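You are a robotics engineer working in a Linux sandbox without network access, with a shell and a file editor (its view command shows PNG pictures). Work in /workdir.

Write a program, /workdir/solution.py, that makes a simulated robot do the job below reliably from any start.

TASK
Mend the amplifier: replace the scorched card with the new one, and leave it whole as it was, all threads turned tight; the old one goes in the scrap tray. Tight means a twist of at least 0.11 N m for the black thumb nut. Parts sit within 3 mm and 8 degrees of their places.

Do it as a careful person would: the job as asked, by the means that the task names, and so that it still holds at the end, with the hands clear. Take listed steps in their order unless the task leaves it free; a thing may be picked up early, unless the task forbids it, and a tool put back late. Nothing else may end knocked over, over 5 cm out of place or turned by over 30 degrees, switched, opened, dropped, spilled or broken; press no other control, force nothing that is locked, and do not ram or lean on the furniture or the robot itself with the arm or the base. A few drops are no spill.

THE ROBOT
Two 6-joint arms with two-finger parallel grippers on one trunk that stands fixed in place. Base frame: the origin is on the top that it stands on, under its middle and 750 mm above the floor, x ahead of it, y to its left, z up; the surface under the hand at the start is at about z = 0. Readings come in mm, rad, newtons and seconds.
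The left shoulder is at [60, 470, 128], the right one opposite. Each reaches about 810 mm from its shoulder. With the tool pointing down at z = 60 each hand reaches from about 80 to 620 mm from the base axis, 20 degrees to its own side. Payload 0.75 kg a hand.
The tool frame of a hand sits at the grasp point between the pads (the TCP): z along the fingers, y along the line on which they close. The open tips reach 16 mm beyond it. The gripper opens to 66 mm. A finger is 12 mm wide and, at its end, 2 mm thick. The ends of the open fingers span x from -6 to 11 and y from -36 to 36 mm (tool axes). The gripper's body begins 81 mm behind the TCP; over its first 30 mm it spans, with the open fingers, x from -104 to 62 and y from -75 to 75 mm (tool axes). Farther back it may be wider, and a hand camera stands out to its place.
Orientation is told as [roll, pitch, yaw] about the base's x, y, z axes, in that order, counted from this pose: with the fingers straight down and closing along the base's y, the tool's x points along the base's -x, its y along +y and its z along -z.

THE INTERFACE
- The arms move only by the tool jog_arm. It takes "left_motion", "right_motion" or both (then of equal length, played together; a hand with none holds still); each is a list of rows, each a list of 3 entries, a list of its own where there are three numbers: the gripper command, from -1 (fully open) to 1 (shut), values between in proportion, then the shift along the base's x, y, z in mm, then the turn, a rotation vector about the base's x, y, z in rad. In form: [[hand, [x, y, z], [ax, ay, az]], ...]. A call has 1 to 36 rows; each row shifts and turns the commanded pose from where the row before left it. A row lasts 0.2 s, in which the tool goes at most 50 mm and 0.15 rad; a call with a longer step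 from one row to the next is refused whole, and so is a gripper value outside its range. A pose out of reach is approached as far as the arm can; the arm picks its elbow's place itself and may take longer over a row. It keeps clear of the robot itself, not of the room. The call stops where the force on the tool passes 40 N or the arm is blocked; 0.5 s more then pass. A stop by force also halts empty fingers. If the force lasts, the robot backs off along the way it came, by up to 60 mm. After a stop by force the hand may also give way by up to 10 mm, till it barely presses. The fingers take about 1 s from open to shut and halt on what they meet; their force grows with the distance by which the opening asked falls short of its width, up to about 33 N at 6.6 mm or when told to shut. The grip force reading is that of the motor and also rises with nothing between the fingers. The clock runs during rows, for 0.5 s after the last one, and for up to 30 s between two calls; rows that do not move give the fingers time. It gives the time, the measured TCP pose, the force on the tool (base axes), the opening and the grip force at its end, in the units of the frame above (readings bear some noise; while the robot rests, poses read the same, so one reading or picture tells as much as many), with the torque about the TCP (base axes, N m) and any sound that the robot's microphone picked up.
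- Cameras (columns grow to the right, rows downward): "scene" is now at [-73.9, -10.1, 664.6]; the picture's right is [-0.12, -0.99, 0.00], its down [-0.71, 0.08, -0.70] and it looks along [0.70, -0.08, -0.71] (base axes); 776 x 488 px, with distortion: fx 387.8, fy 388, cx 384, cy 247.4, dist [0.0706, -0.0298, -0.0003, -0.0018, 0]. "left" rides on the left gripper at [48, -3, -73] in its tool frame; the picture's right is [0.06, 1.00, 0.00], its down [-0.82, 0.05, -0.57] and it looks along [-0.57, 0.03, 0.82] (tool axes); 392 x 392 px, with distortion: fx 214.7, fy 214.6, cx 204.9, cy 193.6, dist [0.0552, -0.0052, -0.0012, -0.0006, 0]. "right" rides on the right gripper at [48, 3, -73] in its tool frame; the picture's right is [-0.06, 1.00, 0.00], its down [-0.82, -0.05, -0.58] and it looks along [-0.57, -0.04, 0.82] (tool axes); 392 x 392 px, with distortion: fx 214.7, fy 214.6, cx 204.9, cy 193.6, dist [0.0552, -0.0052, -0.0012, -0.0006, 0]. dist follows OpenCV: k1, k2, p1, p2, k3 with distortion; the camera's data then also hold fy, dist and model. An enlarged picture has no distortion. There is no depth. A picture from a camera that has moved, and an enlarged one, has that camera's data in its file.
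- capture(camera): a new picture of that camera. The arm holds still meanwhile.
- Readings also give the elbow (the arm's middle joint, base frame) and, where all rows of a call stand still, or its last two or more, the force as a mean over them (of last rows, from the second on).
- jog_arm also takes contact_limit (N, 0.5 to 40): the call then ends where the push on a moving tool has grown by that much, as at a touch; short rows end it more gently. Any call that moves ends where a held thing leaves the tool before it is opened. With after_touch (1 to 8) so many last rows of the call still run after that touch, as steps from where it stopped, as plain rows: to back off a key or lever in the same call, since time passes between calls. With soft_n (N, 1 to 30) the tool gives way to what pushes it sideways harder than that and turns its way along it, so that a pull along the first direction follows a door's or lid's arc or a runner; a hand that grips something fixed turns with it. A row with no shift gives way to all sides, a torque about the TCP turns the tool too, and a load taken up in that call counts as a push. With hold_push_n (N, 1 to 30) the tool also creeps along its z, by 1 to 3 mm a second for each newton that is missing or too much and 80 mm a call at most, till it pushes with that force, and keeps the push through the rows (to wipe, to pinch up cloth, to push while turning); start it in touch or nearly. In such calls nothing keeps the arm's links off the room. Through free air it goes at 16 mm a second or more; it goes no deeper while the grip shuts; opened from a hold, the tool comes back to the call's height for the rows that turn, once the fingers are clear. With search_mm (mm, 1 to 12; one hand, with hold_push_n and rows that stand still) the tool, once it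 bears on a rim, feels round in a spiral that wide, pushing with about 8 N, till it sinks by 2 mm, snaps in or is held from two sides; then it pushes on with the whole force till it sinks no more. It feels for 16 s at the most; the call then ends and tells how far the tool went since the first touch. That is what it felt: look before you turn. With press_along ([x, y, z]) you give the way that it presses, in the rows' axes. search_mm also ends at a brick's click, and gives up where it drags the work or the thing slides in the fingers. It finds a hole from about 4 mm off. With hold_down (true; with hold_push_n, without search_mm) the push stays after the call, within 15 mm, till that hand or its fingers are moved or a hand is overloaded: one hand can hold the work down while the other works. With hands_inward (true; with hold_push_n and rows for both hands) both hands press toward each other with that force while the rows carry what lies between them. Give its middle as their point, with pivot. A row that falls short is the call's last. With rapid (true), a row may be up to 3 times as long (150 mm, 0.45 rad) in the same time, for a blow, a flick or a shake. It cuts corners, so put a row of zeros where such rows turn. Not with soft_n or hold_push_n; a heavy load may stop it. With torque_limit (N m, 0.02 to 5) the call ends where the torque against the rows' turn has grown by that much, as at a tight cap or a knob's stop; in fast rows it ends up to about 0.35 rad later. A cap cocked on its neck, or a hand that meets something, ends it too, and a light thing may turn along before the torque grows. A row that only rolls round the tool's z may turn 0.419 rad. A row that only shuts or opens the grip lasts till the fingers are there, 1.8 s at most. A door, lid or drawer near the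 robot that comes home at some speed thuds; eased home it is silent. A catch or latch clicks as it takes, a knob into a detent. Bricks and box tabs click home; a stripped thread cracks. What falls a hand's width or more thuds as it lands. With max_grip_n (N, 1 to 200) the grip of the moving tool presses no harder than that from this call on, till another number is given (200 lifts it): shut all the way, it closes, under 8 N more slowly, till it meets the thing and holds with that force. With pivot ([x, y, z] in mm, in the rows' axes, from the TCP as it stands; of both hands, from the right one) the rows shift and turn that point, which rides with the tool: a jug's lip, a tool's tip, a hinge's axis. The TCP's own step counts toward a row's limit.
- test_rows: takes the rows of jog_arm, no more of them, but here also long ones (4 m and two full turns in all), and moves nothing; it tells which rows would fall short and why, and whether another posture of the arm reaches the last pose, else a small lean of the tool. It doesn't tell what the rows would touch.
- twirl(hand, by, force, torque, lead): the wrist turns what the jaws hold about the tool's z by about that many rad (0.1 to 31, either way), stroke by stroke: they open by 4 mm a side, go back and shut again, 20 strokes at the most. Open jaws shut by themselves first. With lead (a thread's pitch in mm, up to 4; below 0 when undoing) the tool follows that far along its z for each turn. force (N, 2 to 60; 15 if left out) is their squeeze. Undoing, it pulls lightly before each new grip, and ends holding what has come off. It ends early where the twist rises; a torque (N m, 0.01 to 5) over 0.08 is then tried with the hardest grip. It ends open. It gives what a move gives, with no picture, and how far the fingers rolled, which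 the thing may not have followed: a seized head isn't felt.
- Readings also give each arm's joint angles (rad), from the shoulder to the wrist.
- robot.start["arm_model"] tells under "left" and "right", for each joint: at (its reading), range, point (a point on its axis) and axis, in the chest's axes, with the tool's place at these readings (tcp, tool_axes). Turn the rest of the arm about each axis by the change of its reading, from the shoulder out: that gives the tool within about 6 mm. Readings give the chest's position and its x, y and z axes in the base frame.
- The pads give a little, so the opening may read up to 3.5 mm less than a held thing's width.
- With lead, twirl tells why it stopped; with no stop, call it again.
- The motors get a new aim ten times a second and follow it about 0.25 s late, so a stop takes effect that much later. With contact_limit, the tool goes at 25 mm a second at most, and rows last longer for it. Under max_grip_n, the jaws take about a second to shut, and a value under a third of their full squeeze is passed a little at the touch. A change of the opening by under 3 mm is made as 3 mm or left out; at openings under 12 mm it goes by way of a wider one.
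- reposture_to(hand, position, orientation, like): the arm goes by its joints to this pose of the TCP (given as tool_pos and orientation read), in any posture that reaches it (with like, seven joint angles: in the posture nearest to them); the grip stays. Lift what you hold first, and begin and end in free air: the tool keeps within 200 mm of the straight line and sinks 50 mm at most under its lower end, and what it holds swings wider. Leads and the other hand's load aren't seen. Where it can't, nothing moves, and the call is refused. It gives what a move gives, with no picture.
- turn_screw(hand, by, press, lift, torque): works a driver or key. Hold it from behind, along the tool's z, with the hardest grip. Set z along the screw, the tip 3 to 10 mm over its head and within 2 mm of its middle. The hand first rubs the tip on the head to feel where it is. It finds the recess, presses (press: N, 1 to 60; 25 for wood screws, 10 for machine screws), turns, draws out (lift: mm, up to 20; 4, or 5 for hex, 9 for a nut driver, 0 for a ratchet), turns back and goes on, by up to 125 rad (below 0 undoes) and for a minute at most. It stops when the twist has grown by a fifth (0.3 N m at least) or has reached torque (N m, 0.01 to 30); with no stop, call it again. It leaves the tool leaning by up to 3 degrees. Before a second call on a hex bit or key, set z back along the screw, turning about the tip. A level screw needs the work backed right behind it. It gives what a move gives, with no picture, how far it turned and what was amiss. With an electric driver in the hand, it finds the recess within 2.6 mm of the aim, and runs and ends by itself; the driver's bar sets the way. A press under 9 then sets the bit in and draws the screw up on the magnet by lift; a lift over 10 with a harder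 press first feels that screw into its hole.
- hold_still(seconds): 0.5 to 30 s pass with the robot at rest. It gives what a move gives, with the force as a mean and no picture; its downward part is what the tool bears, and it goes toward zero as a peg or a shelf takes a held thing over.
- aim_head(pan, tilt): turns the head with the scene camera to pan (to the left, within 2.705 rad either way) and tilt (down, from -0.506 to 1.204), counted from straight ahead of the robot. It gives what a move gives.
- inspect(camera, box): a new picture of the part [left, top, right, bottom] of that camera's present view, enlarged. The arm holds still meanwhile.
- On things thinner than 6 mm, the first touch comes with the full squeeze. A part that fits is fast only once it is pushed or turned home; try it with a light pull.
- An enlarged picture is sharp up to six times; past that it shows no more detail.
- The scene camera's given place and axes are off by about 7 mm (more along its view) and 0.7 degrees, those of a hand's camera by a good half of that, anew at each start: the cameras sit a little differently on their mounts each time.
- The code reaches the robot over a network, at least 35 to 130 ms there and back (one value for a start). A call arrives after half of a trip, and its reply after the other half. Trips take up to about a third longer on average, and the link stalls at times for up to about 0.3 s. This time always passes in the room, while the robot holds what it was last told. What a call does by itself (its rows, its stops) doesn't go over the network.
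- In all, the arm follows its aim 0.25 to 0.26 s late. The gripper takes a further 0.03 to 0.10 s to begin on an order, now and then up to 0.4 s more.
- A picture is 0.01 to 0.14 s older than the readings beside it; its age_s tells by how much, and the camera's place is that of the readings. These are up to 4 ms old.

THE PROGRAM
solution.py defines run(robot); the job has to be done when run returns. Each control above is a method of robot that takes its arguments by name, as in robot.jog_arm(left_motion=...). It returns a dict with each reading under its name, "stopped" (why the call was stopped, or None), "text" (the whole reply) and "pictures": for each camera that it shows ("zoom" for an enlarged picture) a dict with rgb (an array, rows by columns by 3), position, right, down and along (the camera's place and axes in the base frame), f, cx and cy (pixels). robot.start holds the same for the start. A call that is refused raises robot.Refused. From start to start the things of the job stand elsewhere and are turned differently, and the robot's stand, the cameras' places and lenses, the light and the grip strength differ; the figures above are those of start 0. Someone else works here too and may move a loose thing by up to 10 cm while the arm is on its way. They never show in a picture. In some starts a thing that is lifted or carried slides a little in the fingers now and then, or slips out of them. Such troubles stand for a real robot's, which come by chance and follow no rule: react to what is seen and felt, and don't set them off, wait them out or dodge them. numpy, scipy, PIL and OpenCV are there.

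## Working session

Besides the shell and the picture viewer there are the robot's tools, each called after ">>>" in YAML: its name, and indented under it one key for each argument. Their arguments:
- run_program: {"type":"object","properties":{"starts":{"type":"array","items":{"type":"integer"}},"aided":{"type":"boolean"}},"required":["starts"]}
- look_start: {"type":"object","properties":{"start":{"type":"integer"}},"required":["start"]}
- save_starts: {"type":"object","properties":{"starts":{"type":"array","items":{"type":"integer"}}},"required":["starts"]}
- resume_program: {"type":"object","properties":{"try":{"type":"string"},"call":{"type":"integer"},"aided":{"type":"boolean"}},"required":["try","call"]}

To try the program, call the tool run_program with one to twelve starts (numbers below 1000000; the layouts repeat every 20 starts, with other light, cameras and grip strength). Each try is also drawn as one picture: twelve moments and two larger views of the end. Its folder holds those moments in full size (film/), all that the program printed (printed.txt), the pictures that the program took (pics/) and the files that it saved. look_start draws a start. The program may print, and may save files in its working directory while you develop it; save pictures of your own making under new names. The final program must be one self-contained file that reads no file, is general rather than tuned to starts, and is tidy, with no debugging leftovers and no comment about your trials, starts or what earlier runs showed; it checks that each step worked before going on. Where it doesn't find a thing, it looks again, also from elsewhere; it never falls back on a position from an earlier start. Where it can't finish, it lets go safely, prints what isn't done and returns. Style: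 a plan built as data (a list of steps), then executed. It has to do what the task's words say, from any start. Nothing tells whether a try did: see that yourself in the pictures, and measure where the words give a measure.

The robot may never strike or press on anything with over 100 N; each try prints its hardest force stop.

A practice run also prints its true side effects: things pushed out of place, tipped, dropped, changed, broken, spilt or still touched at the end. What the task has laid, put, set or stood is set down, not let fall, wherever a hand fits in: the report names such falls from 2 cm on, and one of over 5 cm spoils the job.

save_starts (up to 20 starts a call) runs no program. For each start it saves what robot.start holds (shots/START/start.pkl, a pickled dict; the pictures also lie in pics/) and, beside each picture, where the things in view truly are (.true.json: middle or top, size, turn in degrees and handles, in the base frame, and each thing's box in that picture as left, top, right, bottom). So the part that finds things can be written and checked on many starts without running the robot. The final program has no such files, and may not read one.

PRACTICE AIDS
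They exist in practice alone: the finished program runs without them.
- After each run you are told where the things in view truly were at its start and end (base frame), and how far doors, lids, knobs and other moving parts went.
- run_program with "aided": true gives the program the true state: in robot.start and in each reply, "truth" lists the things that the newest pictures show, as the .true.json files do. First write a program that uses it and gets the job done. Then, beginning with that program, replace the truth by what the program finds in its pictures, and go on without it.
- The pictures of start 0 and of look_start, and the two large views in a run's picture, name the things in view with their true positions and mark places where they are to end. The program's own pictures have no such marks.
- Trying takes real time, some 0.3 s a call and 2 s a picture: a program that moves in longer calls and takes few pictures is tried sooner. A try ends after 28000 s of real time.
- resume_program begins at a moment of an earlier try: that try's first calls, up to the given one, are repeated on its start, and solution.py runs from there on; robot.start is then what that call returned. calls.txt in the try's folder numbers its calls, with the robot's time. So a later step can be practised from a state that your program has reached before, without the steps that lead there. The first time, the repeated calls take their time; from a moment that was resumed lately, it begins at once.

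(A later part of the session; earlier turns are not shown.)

>>> run_program:
  starts: [100,101,102,103,104,105,106,107,108,109,110,111]
  aided: false

```text
start 100: the program ran to its end; ended at 1118 s after 525 calls; force stops 0; side effects: none; picture: runs/030_start100/film.png
truly, at the start (base frame, mm): amplifier lid middle [340.0, 20.0, 76.0], turned -90.0 degrees; new card middle [509.0, 78.0, 9.0], turned 171.0 degrees; black thumb nut middle [289.0, 101.0, 73.0], turned -90.0 degrees; black thumb nut middle [391.0, 101.0, 73.0], turned -90.0 degrees; black thumb nut middle [289.0, -61.0, 73.0], turned -90.0 degrees; black thumb nut middle [391.0, -61.0, 73.0], turned -90.0 degrees; scrap top [390.0, -250.0, 9.0], turned -90.0 degrees; bench amplifier middle [335.0, 20.0, 40.0], turned -90.0 degrees; repair tray middle [330.0, 20.0, 7.0], turned -90.0 degrees; scrap tray middle [390.0, -250.0, 16.0], turned -90.0 degrees; amplifier leaflet middle [596.0, -189.0, 133.0], turned -93.0 degrees; team t-shirt middle [602.0, 262.0, 44.0], its own corners (two of the hem, then the upper outer ends) [[509.0, 255.0, 3.0], [612.0, 281.0, 2.0], [521.0, 138.0, 12.0], [534.0, 322.0, 1.0]], the middle of its top edge [711.0, 231.0, 4.0], 12% lying open
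truly, at the end (base frame, mm): amplifier lid middle [339.0, 21.0, 76.0], turned -90.0 degrees; black thumb nut middle [287.0, 101.0, 73.0], turned 24.0 degrees; black thumb nut middle [389.0, 102.0, 73.0], turned 20.0 degrees; black thumb nut middle [288.0, -61.0, 73.0], turned 28.0 degrees; black thumb nut middle [390.0, -60.0, 73.0], turned 23.0 degrees; scorched card middle [393.0, -246.0, 28.0], turned -89.0 degrees; scrap top [390.0, -250.0, 9.0], turned -90.0 degrees; scrap tray middle [390.0, -250.0, 16.0], turned -90.0 degrees; team t-shirt middle [602.0, 262.0, 44.0], its own corners (two of the hem, then the upper outer ends) [[509.0, 255.0, 3.0], [612.0, 281.0, 2.0], [521.0, 138.0, 12.0], [534.0, 322.0, 1.0]], the middle of its top edge [711.0, 231.0, 4.0], 12% lying open
The amplifier is mended.

start 101: the program ran to its end; ended at 1085 s after 517 calls; force stops 0; side effects: none; picture: runs/030_start101/film.png
truly, at the start (base frame, mm): amplifier lid middle [340.0, 70.0, 76.0], turned -90.0 degrees; new card middle [322.0, 261.0, 14.0], turned 135.0 degrees; black thumb nut middle [289.0, 151.0, 73.0], turned -90.0 degrees; black thumb nut middle [391.0, 151.0, 73.0], turned -90.0 degrees; black thumb nut middle [289.0, -11.0, 73.0], turned -90.0 degrees; black thumb nut middle [391.0, -11.0, 73.0], turned -90.0 degrees; scrap top [390.0, -200.0, 9.0], turned -90.0 degrees; bench amplifier middle [335.0, 70.0, 40.0], turned -90.0 degrees; repair tray middle [330.0, 70.0, 7.0], turned -90.0 degrees; scrap tray middle [390.0, -200.0, 16.0], turned -90.0 degrees; amplifier leaflet middle [604.0, -194.0, 133.0], turned -90.0 degrees; team t-shirt middle [602.0, 312.0, 44.0], its own corners (two of the hem, then the upper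 outer ends) [[509.0, 305.0, 3.0], [612.0, 331.0, 2.0], [521.0, 188.0, 12.0], [534.0, 372.0, 1.0]], the middle of its top edge [711.0, 281.0, 4.0], 12% lying open
truly, at the end (base frame, mm): amplifier lid middle [338.0, 70.0, 75.0], turned -90.0 degrees; black thumb nut middle [286.0, 150.0, 73.0], turned 29.0 degrees; black thumb nut middle [388.0, 151.0, 73.0], turned 18.0 degrees; black thumb nut middle [286.0, -12.0, 73.0], turned 20.0 degrees; black thumb nut middle [388.0, -11.0, 73.0], turned -5.0 degrees; scorched card middle [396.0, -194.0, 28.0], turned -89.0 degrees; scrap top [390.0, -200.0, 9.0], turned -90.0 degrees; scrap tray middle [390.0, -200.0, 16.0], turned -90.0 degrees; team t-shirt middle [602.0, 312.0, 44.0], its own corners (two of the hem, then the upper outer ends) [[509.0, 305.0, 3.0], [612.0, 331.0, 2.0], [521.0, 188.0, 12.0], [534.0, 372.0, 1.0]], the middle of its top edge [711.0, 281.0, 4.0], 12% lying open; bench amplifier middle [332.0, 70.0, 40.0], turned -90.0 degrees; amplifier leaflet middle [604.0, -194.0, 133.0], turned -90.0 degrees
Trouble while trying to put the scorched card in the scrap tray: the scrap tray isn't seen where it should be
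The amplifier is mended.

start 102: the program ran to its end; ended at 1055 s after 497 calls; force stops 0; side effects: none; picture: runs/030_start102/film.png
truly, at the start (base frame, mm): amplifier lid middle [340.0, 70.0, 76.0], turned -90.0 degrees; new card middle [274.0, 253.0, 14.0], turned 77.0 degrees; black thumb nut middle [289.0, 151.0, 73.0], turned -90.0 degrees; black thumb nut middle [391.0, 151.0, 73.0], turned -90.0 degrees; black thumb nut middle [289.0, -11.0, 73.0], turned -90.0 degrees; black thumb nut middle [391.0, -11.0, 73.0], turned -90.0 degrees; scrap top [390.0, -200.0, 9.0], turned -90.0 degrees; scrap tray middle [390.0, -200.0, 16.0], turned -90.0 degrees; bench amplifier middle [335.0, 70.0, 40.0], turned -90.0 degrees; repair tray middle [330.0, 70.0, 7.0], turned -90.0 degrees; amplifier leaflet middle [605.0, -115.0, 133.0], turned -88.0 degrees; team t-shirt middle [602.0, 312.0, 44.0], its own corners (two of the hem, then the upper outer ends) [[509.0, 305.0, 3.0], [612.0, 331.0, 2.0], [521.0, 188.0, 12.0], [534.0, 372.0, 1.0]], the middle of its top edge [711.0, 281.0, 4.0], 12% lying open
truly, at the end (base frame, mm): amplifier lid middle [335.0, 72.0, 76.0], turned -90.0 degrees; black thumb nut middle [285.0, 153.0, 73.0], turned 23.0 degrees; black thumb nut middle [387.0, 152.0, 73.0], turned 19.0 degrees; black thumb nut middle [284.0, -9.0, 73.0], turned 12.0 degrees; black thumb nut middle [386.0, -10.0, 73.0], turned -9.0 degrees; scorched card middle [394.0, -195.0, 28.0], turned -90.0 degrees; scrap top [390.0, -199.0, 9.0], turned -90.0 degrees; scrap tray middle [390.0, -199.0, 16.0], turned -90.0 degrees; team t-shirt middle [602.0, 312.0, 44.0], its own corners (two of the hem, then the upper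 outer ends) [[509.0, 305.0, 3.0], [612.0, 331.0, 2.0], [521.0, 188.0, 12.0], [534.0, 372.0, 1.0]], the middle of its top edge [711.0, 281.0, 4.0], 12% lying open; bench amplifier middle [330.0, 71.0, 40.0], turned -90.0 degrees
The amplifier is mended.

start 103: the program ran to its end; ended at 1046 s after 500 calls; force stops 0; side effects: none; picture: runs/030_start103/film.png
truly, at the start (base frame, mm): amplifier lid middle [340.0, 20.0, 76.0], turned -90.0 degrees; new card middle [430.0, 255.0, 14.0], turned 4.0 degrees; black thumb nut middle [289.0, 101.0, 73.0], turned -90.0 degrees; black thumb nut middle [391.0, 101.0, 73.0], turned -90.0 degrees; black thumb nut middle [289.0, -61.0, 73.0], turned -90.0 degrees; black thumb nut middle [391.0, -61.0, 73.0], turned -90.0 degrees; scrap top [390.0, -250.0, 9.0], turned -90.0 degrees; bench amplifier middle [335.0, 20.0, 40.0], turned -90.0 degrees; repair tray middle [330.0, 20.0, 7.0], turned -90.0 degrees; scrap tray middle [390.0, -250.0, 16.0], turned -90.0 degrees; amplifier leaflet middle [605.0, -137.0, 133.0], turned -86.0 degrees; team t-shirt middle [602.0, 262.0, 44.0], its own corners (two of the hem, then the upper outer ends) [[509.0, 255.0, 3.0], [612.0, 281.0, 2.0], [521.0, 138.0, 12.0], [534.0, 322.0, 1.0]], the middle of its top edge [711.0, 231.0, 4.0], 12% lying open
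truly, at the end (base frame, mm): amplifier lid middle [340.0, 17.0, 76.0], turned -91.0 degrees; black thumb nut middle [289.0, 100.0, 73.0], turned 31.0 degrees; black thumb nut middle [391.0, 99.0, 73.0], turned 41.0 degrees; black thumb nut middle [287.0, -62.0, 73.0], turned 29.0 degrees; black thumb nut middle [389.0, -63.0, 73.0], turned -6.0 degrees; scorched card middle [393.0, -243.0, 28.0], turned -89.0 degrees; scrap top [390.0, -250.0, 9.0], turned -90.0 degrees; scrap tray middle [390.0, -250.0, 16.0], turned -90.0 degrees; team t-shirt middle [602.0, 262.0, 44.0], its own corners (two of the hem, then the upper outer ends) [[509.0, 255.0, 3.0], [612.0, 281.0, 2.0], [521.0, 138.0, 12.0], [534.0, 322.0, 1.0]], the middle of its top edge [711.0, 231.0, 4.0], 12% lying open
The amplifier is mended.

start 104: the program ran to its end; ended at 1266 s after 630 calls; force stops 0; side effects: none; picture: runs/030_start104/film.png
truly, at the start (base frame, mm): amplifier lid middle [340.0, 20.0, 76.0], turned -90.0 degrees; new card middle [289.0, 178.0, 14.0], turned -93.0 degrees; black thumb nut middle [289.0, 101.0, 73.0], turned -90.0 degrees; black thumb nut middle [391.0, 101.0, 73.0], turned -90.0 degrees; black thumb nut middle [289.0, -61.0, 73.0], turned -90.0 degrees; black thumb nut middle [391.0, -61.0, 73.0], turned -90.0 degrees; scrap top [390.0, -250.0, 9.0], turned -90.0 degrees; bench amplifier middle [335.0, 20.0, 40.0], turned -90.0 degrees; repair tray middle [330.0, 20.0, 7.0], turned -90.0 degrees; scrap tray middle [390.0, -250.0, 16.0], turned -90.0 degrees; amplifier leaflet middle [610.0, -138.0, 133.0], turned -91.0 degrees; team t-shirt middle [602.0, 262.0, 44.0], its own corners (two of the hem, then the upper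 outer ends) [[509.0, 255.0, 3.0], [612.0, 281.0, 2.0], [521.0, 138.0, 12.0], [534.0, 322.0, 1.0]], the middle of its top edge [711.0, 231.0, 4.0], 12% lying open
truly, at the end (base frame, mm): amplifier lid middle [339.0, 21.0, 76.0], turned -89.0 degrees; black thumb nut middle [287.0, 100.0, 73.0], turned 34.0 degrees; black thumb nut middle [389.0, 102.0, 73.0], turned 13.0 degrees; black thumb nut middle [288.0, -62.0, 73.0], turned 38.0 degrees; black thumb nut middle [390.0, -60.0, 73.0], turned 50.0 degrees; scorched card middle [415.0, -249.0, 18.0], turned -83.0 degrees; scrap top [391.0, -250.0, 9.0], turned -90.0 degrees; scrap tray middle [391.0, -250.0, 16.0], turned -90.0 degrees
Trouble while trying to pull out the scorched card: stopped in row 1 (right hand): the held thing left the tool; the commanded pose is now the measured one
Trouble while trying to plug in the new card: stopped in row 3 (left hand): the held thing left the tool; the commanded pose is now the measured one
Trouble while trying to plug in the new card: stopped in row 10 (left hand): the held thing left the tool; the commanded pose is now the measured one
Trouble while trying to plug in the new card: stopped in row 4 (left hand): the held thing left the tool; the commanded pose is now the measured one
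The amplifier is mended.

start 105: the program ran to its end; ended at 767 s after 421 calls; force stops 0; side effects: none; picture: runs/030_start105/film.png
truly, at the start (base frame, mm): amplifier lid middle [340.0, 20.0, 76.0], turned -90.0 degrees; new card middle [315.0, 237.0, 14.0], turned -171.0 degrees; black thumb nut middle [289.0, 101.0, 73.0], turned -90.0 degrees; black thumb nut middle [391.0, 101.0, 73.0], turned -90.0 degrees; black thumb nut middle [289.0, -61.0, 73.0], turned -90.0 degrees; black thumb nut middle [391.0, -61.0, 73.0], turned -90.0 degrees; scrap top [390.0, -250.0, 9.0], turned -90.0 degrees; bench amplifier middle [335.0, 20.0, 40.0], turned -90.0 degrees; repair tray middle [330.0, 20.0, 7.0], turned -90.0 degrees; scrap tray middle [390.0, -250.0, 16.0], turned -90.0 degrees; amplifier leaflet middle [597.0, -117.0, 133.0], turned -86.0 degrees; team t-shirt middle [602.0, 262.0, 44.0], its own corners (two of the hem, then the upper outer ends) [[509.0, 255.0, 3.0], [612.0, 281.0, 2.0], [521.0, 138.0, 12.0], [534.0, 322.0, 1.0]], the middle of its top edge [711.0, 231.0, 4.0], 12% lying open
truly, at the end (base frame, mm): amplifier lid middle [340.0, 20.0, 76.0], turned -90.0 degrees; new card middle [315.0, 237.0, 14.0], turned -171.0 degrees; black thumb nut middle [224.0, 239.0, 12.0], turned -30.0 degrees; black thumb nut middle [224.0, 298.0, 12.0], turned -31.0 degrees; black thumb nut middle [226.0, -199.0, 12.0], turned -150.0 degrees; black thumb nut middle [427.0, -130.0, 16.0], turned 154.0 degrees; scrap top [390.0, -250.0, 9.0], turned -90.0 degrees; scrap tray middle [390.0, -250.0, 16.0], turned -90.0 degrees; team t-shirt middle [602.0, 262.0, 44.0], its own corners (two of the hem, then the upper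 outer ends) [[509.0, 255.0, 3.0], [612.0, 281.0, 2.0], [521.0, 138.0, 12.0], [534.0, 322.0, 1.0]], the middle of its top edge [711.0, 231.0, 4.0], 12% lying open
Trouble while trying to undo the rear right nut: the rear right nut isn't in the hand
Trouble while trying to undo the rear right nut: the rear right nut isn't in the hand
Trouble while trying to undo the rear right nut: stopped in row 5 (right hand): the held thing left the tool; the commanded pose is now the measured one
Trouble while trying to undo the rear right nut: the rear right nut isn't in the hand
Trouble while trying to undo the rear right nut: stopped in row 1 (right hand): the held thing left the tool; the commanded pose is now the measured one
Trouble while trying to undo the rear right nut: the rear right nut isn't in the hand
Trouble while trying to put the rear right nut aside: the rear right nut is nowhere to be seen
Trouble while trying to put the rear right nut aside: the rear right nut is nowhere to be seen
Trouble while trying to put the rear right nut aside: the rear right nut is nowhere to be seen
Trouble while trying to put the rear right nut aside: the rear right nut is nowhere to be seen
Trouble while trying to put the rear right nut aside: the rear right nut is nowhere to be seen
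Trouble while trying to put the rear right nut aside: the rear right nut isn't seen where it should be
Trouble while trying to put the rear right nut aside: the rear right nut isn't seen where it should be
Trouble while trying to put the rear right nut aside: the rear right nut isn't seen where it should be
Not done: put the rear right nut aside; lift off the lid; put the lid aside; lift off the retainer bar; put the retainer bar aside; pull out the scorched card; put the scorched card in the scrap tray; plug in the new card; put the retainer bar on; put the lid on; start the front left nut; tighten the front left nut; start the rear left nut; tighten the rear left nut; start the front right nut; tighten the front right nut; start the rear right nut; tighten the rear right nut; stand clear and look the amplifier over

start 106: the program ran to its end; ended at 1062 s after 508 calls; force stops 0; side effects: none; picture: runs/030_start106/film.png
truly, at the start (base frame, mm): amplifier lid middle [340.0, 20.0, 76.0], turned -90.0 degrees; new card middle [295.0, 248.0, 14.0], turned 7.0 degrees; black thumb nut middle [289.0, 101.0, 73.0], turned -90.0 degrees; black thumb nut middle [391.0, 101.0, 73.0], turned -90.0 degrees; black thumb nut middle [289.0, -61.0, 73.0], turned -90.0 degrees; black thumb nut middle [391.0, -61.0, 73.0], turned -90.0 degrees; scrap top [390.0, -250.0, 9.0], turned -90.0 degrees; bench amplifier middle [335.0, 20.0, 40.0], turned -90.0 degrees; repair tray middle [330.0, 20.0, 7.0], turned -90.0 degrees; scrap tray middle [390.0, -250.0, 16.0], turned -90.0 degrees; amplifier leaflet middle [602.0, -153.0, 133.0], turned -88.0 degrees; team t-shirt middle [602.0, 263.0, 44.0], its own corners (two of the hem, then the upper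 outer ends) [[509.0, 255.0, 3.0], [612.0, 281.0, 2.0], [521.0, 139.0, 12.0], [534.0, 322.0, 1.0]], the middle of its top edge [711.0, 231.0, 4.0], 12% lying open
truly, at the end (base frame, mm): amplifier lid middle [340.0, 19.0, 76.0], turned -91.0 degrees; black thumb nut middle [290.0, 101.0, 73.0], turned 10.0 degrees; black thumb nut middle [392.0, 100.0, 73.0], turned 14.0 degrees; black thumb nut middle [287.0, -61.0, 73.0], turned 29.0 degrees; black thumb nut middle [389.0, -62.0, 73.0], turned 26.0 degrees; scorched card middle [417.0, -250.0, 18.0], turned -93.0 degrees; scrap top [391.0, -250.0, 9.0], turned -90.0 degrees; scrap tray middle [391.0, -250.0, 16.0], turned -90.0 degrees; team t-shirt middle [602.0, 263.0, 44.0], its own corners (two of the hem, then the upper outer ends) [[509.0, 255.0, 3.0], [612.0, 281.0, 2.0], [521.0, 139.0, 12.0], [534.0, 322.0, 1.0]], the middle of its top edge [711.0, 231.0, 4.0], 12% lying open
Trouble while trying to put the retainer bar on: the bar isn't seen where it should be
The amplifier is mended.

start 107: the program ran to its end; ended at 1101 s after 529 calls; force stops 0; side effects: none; picture: runs/030_start107/film.png
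truly, at the start (base frame, mm): amplifier lid middle [340.0, 20.0, 76.0], turned -90.0 degrees; new card middle [316.0, 237.0, 14.0], turned 73.0 degrees; black thumb nut middle [289.0, 101.0, 73.0], turned -90.0 degrees; black thumb nut middle [391.0, 101.0, 73.0], turned -90.0 degrees; black thumb nut middle [289.0, -61.0, 73.0], turned -90.0 degrees; black thumb nut middle [391.0, -61.0, 73.0], turned -90.0 degrees; scrap top [390.0, -250.0, 9.0], turned -90.0 degrees; bench amplifier middle [335.0, 20.0, 40.0], turned -90.0 degrees; repair tray middle [330.0, 20.0, 7.0], turned -90.0 degrees; scrap tray middle [390.0, -250.0, 16.0], turned -90.0 degrees; amplifier leaflet middle [599.0, -198.0, 133.0], turned -94.0 degrees; team t-shirt middle [602.0, 262.0, 44.0], its own corners (two of the hem, then the upper outer ends) [[509.0, 255.0, 3.0], [612.0, 281.0, 2.0], [521.0, 138.0, 12.0], [534.0, 322.0, 1.0]], the middle of its top edge [711.0, 231.0, 4.0], 12% lying open
truly, at the end (base frame, mm): amplifier lid middle [340.0, 18.0, 75.0], turned -90.0 degrees; black thumb nut middle [289.0, 100.0, 73.0], turned 33.0 degrees; black thumb nut middle [391.0, 100.0, 73.0], turned 15.0 degrees; black thumb nut middle [288.0, -62.0, 73.0], turned 10.0 degrees; black thumb nut middle [390.0, -62.0, 73.0], turned -34.0 degrees; scorched card middle [394.0, -249.0, 28.0], turned -89.0 degrees; scrap top [390.0, -250.0, 9.0], turned -90.0 degrees; scrap tray middle [390.0, -250.0, 16.0], turned -90.0 degrees; team t-shirt middle [602.0, 262.0, 44.0], its own corners (two of the hem, then the upper outer ends) [[509.0, 255.0, 3.0], [612.0, 281.0, 2.0], [521.0, 138.0, 12.0], [534.0, 322.0, 1.0]], the middle of its top edge [711.0, 231.0, 4.0], 12% lying open
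Trouble while trying to start the rear right nut: the rear right nut isn't seen where it should be
The amplifier is mended.

start 108: the program ran to its end; ended at 1048 s after 510 calls; force stops 0; side effects: none; picture: runs/030_start108/film.png
truly, at the start (base frame, mm): amplifier lid middle [340.0, 20.0, 76.0], turned -90.0 degrees; new card middle [326.0, 193.0, 14.0], turned -23.0 degrees; black thumb nut middle [289.0, 101.0, 73.0], turned -90.0 degrees; black thumb nut middle [391.0, 101.0, 73.0], turned -90.0 degrees; black thumb nut middle [289.0, -61.0, 73.0], turned -90.0 degrees; black thumb nut middle [391.0, -61.0, 73.0], turned -90.0 degrees; scrap top [390.0, -250.0, 9.0], turned -90.0 degrees; bench amplifier middle [335.0, 20.0, 40.0], turned -90.0 degrees; repair tray middle [330.0, 20.0, 7.0], turned -90.0 degrees; scrap tray middle [390.0, -250.0, 16.0], turned -90.0 degrees; amplifier leaflet middle [626.0, -174.0, 133.0], turned -90.0 degrees; team t-shirt middle [602.0, 262.0, 44.0], its own corners (two of the hem, then the upper outer ends) [[509.0, 255.0, 3.0], [612.0, 281.0, 2.0], [521.0, 138.0, 12.0], [534.0, 322.0, 1.0]], the middle of its top edge [711.0, 231.0, 4.0], 12% lying open
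truly, at the end (base frame, mm): amplifier lid middle [339.0, 20.0, 75.0], turned -90.0 degrees; black thumb nut middle [288.0, 101.0, 73.0], turned 28.0 degrees; black thumb nut middle [390.0, 101.0, 73.0], turned 15.0 degrees; black thumb nut middle [288.0, -61.0, 73.0], turned 7.0 degrees; black thumb nut middle [390.0, -61.0, 73.0], turned 0.0 degrees; scorched card middle [392.0, -250.0, 28.0], turned -91.0 degrees; scrap top [390.0, -250.0, 9.0], turned -90.0 degrees; scrap tray middle [390.0, -250.0, 16.0], turned -90.0 degrees; team t-shirt middle [602.0, 262.0, 44.0], its own corners (two of the hem, then the upper outer ends) [[509.0, 255.0, 3.0], [612.0, 281.0, 2.0], [521.0, 138.0, 12.0], [534.0, 322.0, 1.0]], the middle of its top edge [711.0, 231.0, 4.0], 12% lying open
Trouble while trying to start the front left nut: the front left nut isn't seen where it should be
The amplifier is mended.

start 109: the program ran to its end; ended at 1107 s after 510 calls; force stops 0; side effects: none; picture: runs/030_start109/film.png
truly, at the start (base frame, mm): amplifier lid middle [340.0, -30.0, 76.0], turned -90.0 degrees; new card middle [342.0, 197.0, 14.0], turned -153.0 degrees; black thumb nut middle [289.0, 51.0, 73.0], turned -90.0 degrees; black thumb nut middle [391.0, 51.0, 73.0], turned -90.0 degrees; black thumb nut middle [289.0, -111.0, 73.0], turned -90.0 degrees; black thumb nut middle [391.0, -111.0, 73.0], turned -90.0 degrees; scrap top [390.0, -300.0, 9.0], turned -90.0 degrees; scrap tray middle [390.0, -300.0, 16.0], turned -90.0 degrees; bench amplifier middle [334.0, -30.0, 40.0], turned -90.0 degrees; repair tray middle [330.0, -30.0, 7.0], turned -90.0 degrees; amplifier leaflet middle [616.0, -171.0, 133.0], turned -90.0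 degrees; team t-shirt middle [602.0, 212.0, 44.0], its own corners (two of the hem, then the upper outer ends) [[509.0, 205.0, 3.0], [612.0, 231.0, 2.0], [521.0, 88.0, 12.0], [534.0, 272.0, 1.0]], the middle of its top edge [711.0, 181.0, 4.0], 12% lying open
truly, at the end (base frame, mm): amplifier lid middle [335.0, -25.0, 76.0], turned -90.0 degrees; black thumb nut middle [285.0, 55.0, 73.0], turned 5.0 degrees; black thumb nut middle [387.0, 55.0, 73.0], turned 14.0 degrees; black thumb nut middle [285.0, -107.0, 73.0], turned 27.0 degrees; black thumb nut middle [387.0, -107.0, 73.0], turned 33.0 degrees; scorched card middle [391.0, -294.0, 28.0], turned -88.0 degrees; scrap top [390.0, -300.0, 9.0], turned -90.0 degrees; scrap tray middle [390.0, -300.0, 16.0], turned -90.0 degrees
Trouble while trying to put the retainer bar on: the bar isn't seen where it should be
The amplifier is mended.

start 110: the program ran to its end; ended at 1079 s after 513 calls; force stops 0; side effects: none; picture: runs/030_start110/film.png
truly, at the start (base frame, mm): amplifier lid middle [340.0, 20.0, 76.0], turned -90.0 degrees; new card middle [334.0, 240.0, 14.0], turned 132.0 degrees; black thumb nut middle [289.0, 101.0, 73.0], turned -90.0 degrees; black thumb nut middle [391.0, 101.0, 73.0], turned -90.0 degrees; black thumb nut middle [289.0, -61.0, 73.0], turned -90.0 degrees; black thumb nut middle [391.0, -61.0, 73.0], turned -90.0 degrees; scrap top [390.0, -250.0, 9.0], turned -90.0 degrees; bench amplifier middle [335.0, 20.0, 40.0], turned -90.0 degrees; scrap tray middle [390.0, -250.0, 16.0], turned -90.0 degrees; repair tray middle [330.0, 20.0, 7.0], turned -90.0 degrees; amplifier leaflet middle [602.0, -225.0, 133.0], turned -88.0 degrees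; team t-shirt middle [602.0, 262.0, 44.0], its own corners (two of the hem, then the upper outer ends) [[509.0, 255.0, 3.0], [612.0, 281.0, 2.0], [521.0, 138.0, 12.0], [534.0, 322.0, 1.0]], the middle of its top edge [711.0, 231.0, 4.0], 12% lying open
truly, at the end (base frame, mm): amplifier lid middle [336.0, 23.0, 76.0], turned -89.0 degrees; black thumb nut middle [285.0, 102.0, 73.0], turned 10.0 degrees; black thumb nut middle [387.0, 104.0, 73.0], turned 24.0 degrees; black thumb nut middle [288.0, -60.0, 73.0], turned 36.0 degrees; black thumb nut middle [390.0, -58.0, 73.0], turned 26.0 degrees; scorched card middle [390.0, -250.0, 28.0], turned -90.0 degrees; scrap top [390.0, -250.0, 9.0], turned -90.0 degrees; scrap tray middle [390.0, -250.0, 16.0], turned -90.0 degrees; team t-shirt middle [602.0, 262.0, 44.0], its own corners (two of the hem, then the upper outer ends) [[509.0, 255.0, 3.0], [612.0, 281.0, 2.0], [521.0, 138.0, 12.0], [534.0, 322.0, 1.0]], the middle of its top edge [711.0, 231.0, 4.0], 12% lying open; bench amplifier middle [332.0, 22.0, 40.0], turned -89.0 degrees; amplifier leaflet middle [602.0, -225.0, 133.0], turned -88.0 degrees
The amplifier is mended.

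start 111: the program ran to its end; ended at 1062 s after 489 calls; force stops 0; side effects: none; picture: runs/030_start111/film.png
truly, at the start (base frame, mm): amplifier lid middle [340.0, 20.0, 76.0], turned -90.0 degrees; new card middle [308.0, 249.0, 14.0], turned -151.0 degrees; black thumb nut middle [289.0, 101.0, 73.0], turned -90.0 degrees; black thumb nut middle [391.0, 101.0, 73.0], turned -90.0 degrees; black thumb nut middle [289.0, -61.0, 73.0], turned -90.0 degrees; black thumb nut middle [391.0, -61.0, 73.0], turned -90.0 degrees; scrap top [390.0, -250.0, 9.0], turned -90.0 degrees; bench amplifier middle [335.0, 20.0, 40.0], turned -90.0 degrees; repair tray middle [330.0, 20.0, 7.0], turned -90.0 degrees; scrap tray middle [390.0, -250.0, 16.0], turned -90.0 degrees; amplifier leaflet middle [599.0, -197.0, 133.0], turned -87.0 degrees; team t-shirt middle [602.0, 262.0, 44.0], its own corners (two of the hem, then the upper outer ends) [[509.0, 255.0, 3.0], [612.0, 281.0, 2.0], [521.0, 138.0, 12.0], [534.0, 322.0, 1.0]], the middle of its top edge [711.0, 231.0, 4.0], 12% lying open
truly, at the end (base frame, mm): amplifier lid middle [338.0, 21.0, 76.0], turned -90.0 degrees; black thumb nut middle [288.0, 102.0, 73.0], turned 16.0 degrees; black thumb nut middle [390.0, 101.0, 73.0], turned 18.0 degrees; black thumb nut middle [287.0, -60.0, 73.0], turned 38.0 degrees; black thumb nut middle [389.0, -61.0, 73.0], turned 6.0 degrees; scorched card middle [392.0, -247.0, 28.0], turned -90.0 degrees; scrap top [390.0, -250.0, 9.0], turned -90.0 degrees; scrap tray middle [390.0, -250.0, 16.0], turned -90.0 degrees; team t-shirt middle [602.0, 262.0, 44.0], its own corners (two of the hem, then the upper outer ends) [[509.0, 255.0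, 3.0], [612.0, 281.0, 2.0], [521.0, 138.0, 12.0], [534.0, 322.0, 1.0]], the middle of its top edge [711.0, 231.0, 4.0], 12% lying open
Trouble while trying to pull out the scorched card: the amplifier isn't where it was
The amplifier is mended.
```

```bash
cd /workdir; ls runs/030_start105 runs/030_start105/pics | head -30; ls -l --time-style=full-iso runs/030_start10[05]/printed.txt; sed -n 60,150p runs/030_start105/calls.txt | cut -c1-170
```

```text
runs/030_start105:
calls.txt
film
film.png
pics
printed.txt
solution.py

runs/030_start105/pics:
000_left.json
000_left.png
000_right.json
000_right.png
000_scene.json
000_scene.png
005_scene.json
005_scene.png
006_zoom.json
006_zoom.png
009_zoom.json
009_zoom.png
012_left.json
012_left.png
017_zoom.json
017_zoom.png
019_right.json
019_right.png
024_left.json
024_left.png
027_left.json
-rw-r--r-- 1 agent agent   25 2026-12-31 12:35:30.854894533 +0000 runs/030_start100/printed.txt
-rw-r--r-- 1 agent agent 1954 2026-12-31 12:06:49.582821933 +0000 runs/030_start105/printed.txt
60 167.2 s jog_arm
61 168.4 s jog_arm
62 168.4 s inspect
63 170.9 s jog_arm
64 172.1 s jog_arm
65 174.9 s jog_arm
66 175.0 s capture
67 176.5 s jog_arm
68 176.6 s capture
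69 179.1 s jog_arm
70 180.4 s jog_arm
71 181.4 s jog_arm
72 182.4 s jog_arm
73 183.6 s jog_arm
74 188.4 s jog_arm
75 196.2 s jog_arm
76 203.7 s jog_arm
77 211.9 s jog_arm
78 219.7 s jog_arm
79 227.9 s jog_arm
80 235.9 s jog_arm
81 237.1 s jog_arm
82 238.5 s jog_arm
83 238.6 s capture
84 243.6 s jog_arm
85 245.4 s jog_arm
86 246.6 s jog_arm
87 247.8 s jog_arm
88 247.8 s inspect
89 251.7 s jog_arm
90 251.8 s capture
91 253.3 s jog_arm
92 253.4 s capture
93 256.5 s jog_arm
94 257.9 s jog_arm
95 259.1 s jog_arm
96 263.9 s jog_arm
97 271.6 s jog_arm
98 279.4 s jog_arm
99 287.0 s jog_arm
100 294.6 s jog_arm
101 302.1 s jog_arm
102 310.5 s jog_arm
103 311.7 s jog_arm
104 312.9 s jog_arm
105 313.9 s jog_arm
106 314.8 s jog_arm
107 323.0 s jog_arm
108 324.0 s jog_arm
109 325.6 s jog_arm
110 326.6 s jog_arm
111 327.4 s reposture_to
112 328.8 s jog_arm
113 330.4 s jog_arm
114 331.8 s jog_arm
115 336.4 s jog_arm
116 337.2 s reposture_to
117 337.3 s inspect
118 341.6 s jog_arm
119 341.7 s capture
120 343.2 s jog_arm
121 343.2 s capture
122 346.4 s jog_arm
123 347.8 s jog_arm
124 349.3 s jog_arm
125 350.3 s jog_arm
126 352.7 s jog_arm
127 353.6 s jog_arm
128 355.2 s jog_arm
129 356.2 s jog_arm
130 357.4 s jog_arm
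131 358.2 s reposture_to
132 359.6 s jog_arm
133 361.2 s jog_arm
134 362.6 s jog_arm
135 367.0 s jog_arm
136 367.8 s reposture_to
137 367.9 s inspect
138 372.2 s jog_arm
139 372.2 s capture
140 373.8 s jog_arm
141 373.8 s capture
142 376.9 s jog_arm
143 378.3 s jog_arm
144 379.3 s jog_arm
145 380.3 s jog_arm
146 381.7 s jog_arm
147 382.7 s jog_arm
148 383.7 s jog_arm
149 384.7 s jog_arm
150 386.3 s jog_arm
```

```bash
cd /workdir; ls runs | tail -20; wc -l solution.py; ls runs/030_start105; cat runs/030_start105/printed.txt
```

```text
029_start46
029_start47
029_start49
029_start50
029_start52
029_start53
029_start58
029_start59
030_start100
030_start101
030_start102
030_start103
030_start104
030_start105
030_start106
030_start107
030_start108
030_start109
030_start110
030_start111
1707 solution.py
calls.txt
film
film.png
pics
printed.txt
solution.py
Trouble while trying to undo the rear right nut: the rear right nut isn't in the hand
Trouble while trying to undo the rear right nut: the rear right nut isn't in the hand
Trouble while trying to undo the rear right nut: stopped in row 5 (right hand): the held thing left the tool; the commanded pose is now the measured one
Trouble while trying to undo the rear right nut: the rear right nut isn't in the hand
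Trouble while trying to undo the rear right nut: stopped in row 1 (right hand): the held thing left the tool; the commanded pose is now the measured one
Trouble while trying to undo the rear right nut: the rear right nut isn't in the hand
Trouble while trying to put the rear right nut aside: the rear right nut is nowhere to be seen
Trouble while trying to put the rear right nut aside: the rear right nut is nowhere to be seen
Trouble while trying to put the rear right nut aside: the rear right nut is nowhere to be seen
Trouble while trying to put the rear right nut aside: the rear right nut is nowhere to be seen
Trouble while trying to put the rear right nut aside: the rear right nut is nowhere to be seen
Trouble while trying to put the rear right nut aside: the rear right nut isn't seen where it should be
Trouble while trying to put the rear right nut aside: the rear right nut isn't seen where it should be
Trouble while trying to put the rear right nut aside: the rear right nut isn't seen where it should be
Not done: put the rear right nut aside; lift off the lid; put the lid aside; lift off the retainer bar; put the retainer bar aside; pull out the scorched card; put the scorched card in the scrap tray; plug in the new card; put the retainer bar on; put the lid on; start the front left nut; tighten the front left nut; start the rear left nut; tighten the rear left nut; start the front right nut; tighten the front right nut; start the rear right nut; tighten the rear right nut; stand clear and look the amplifier over
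```

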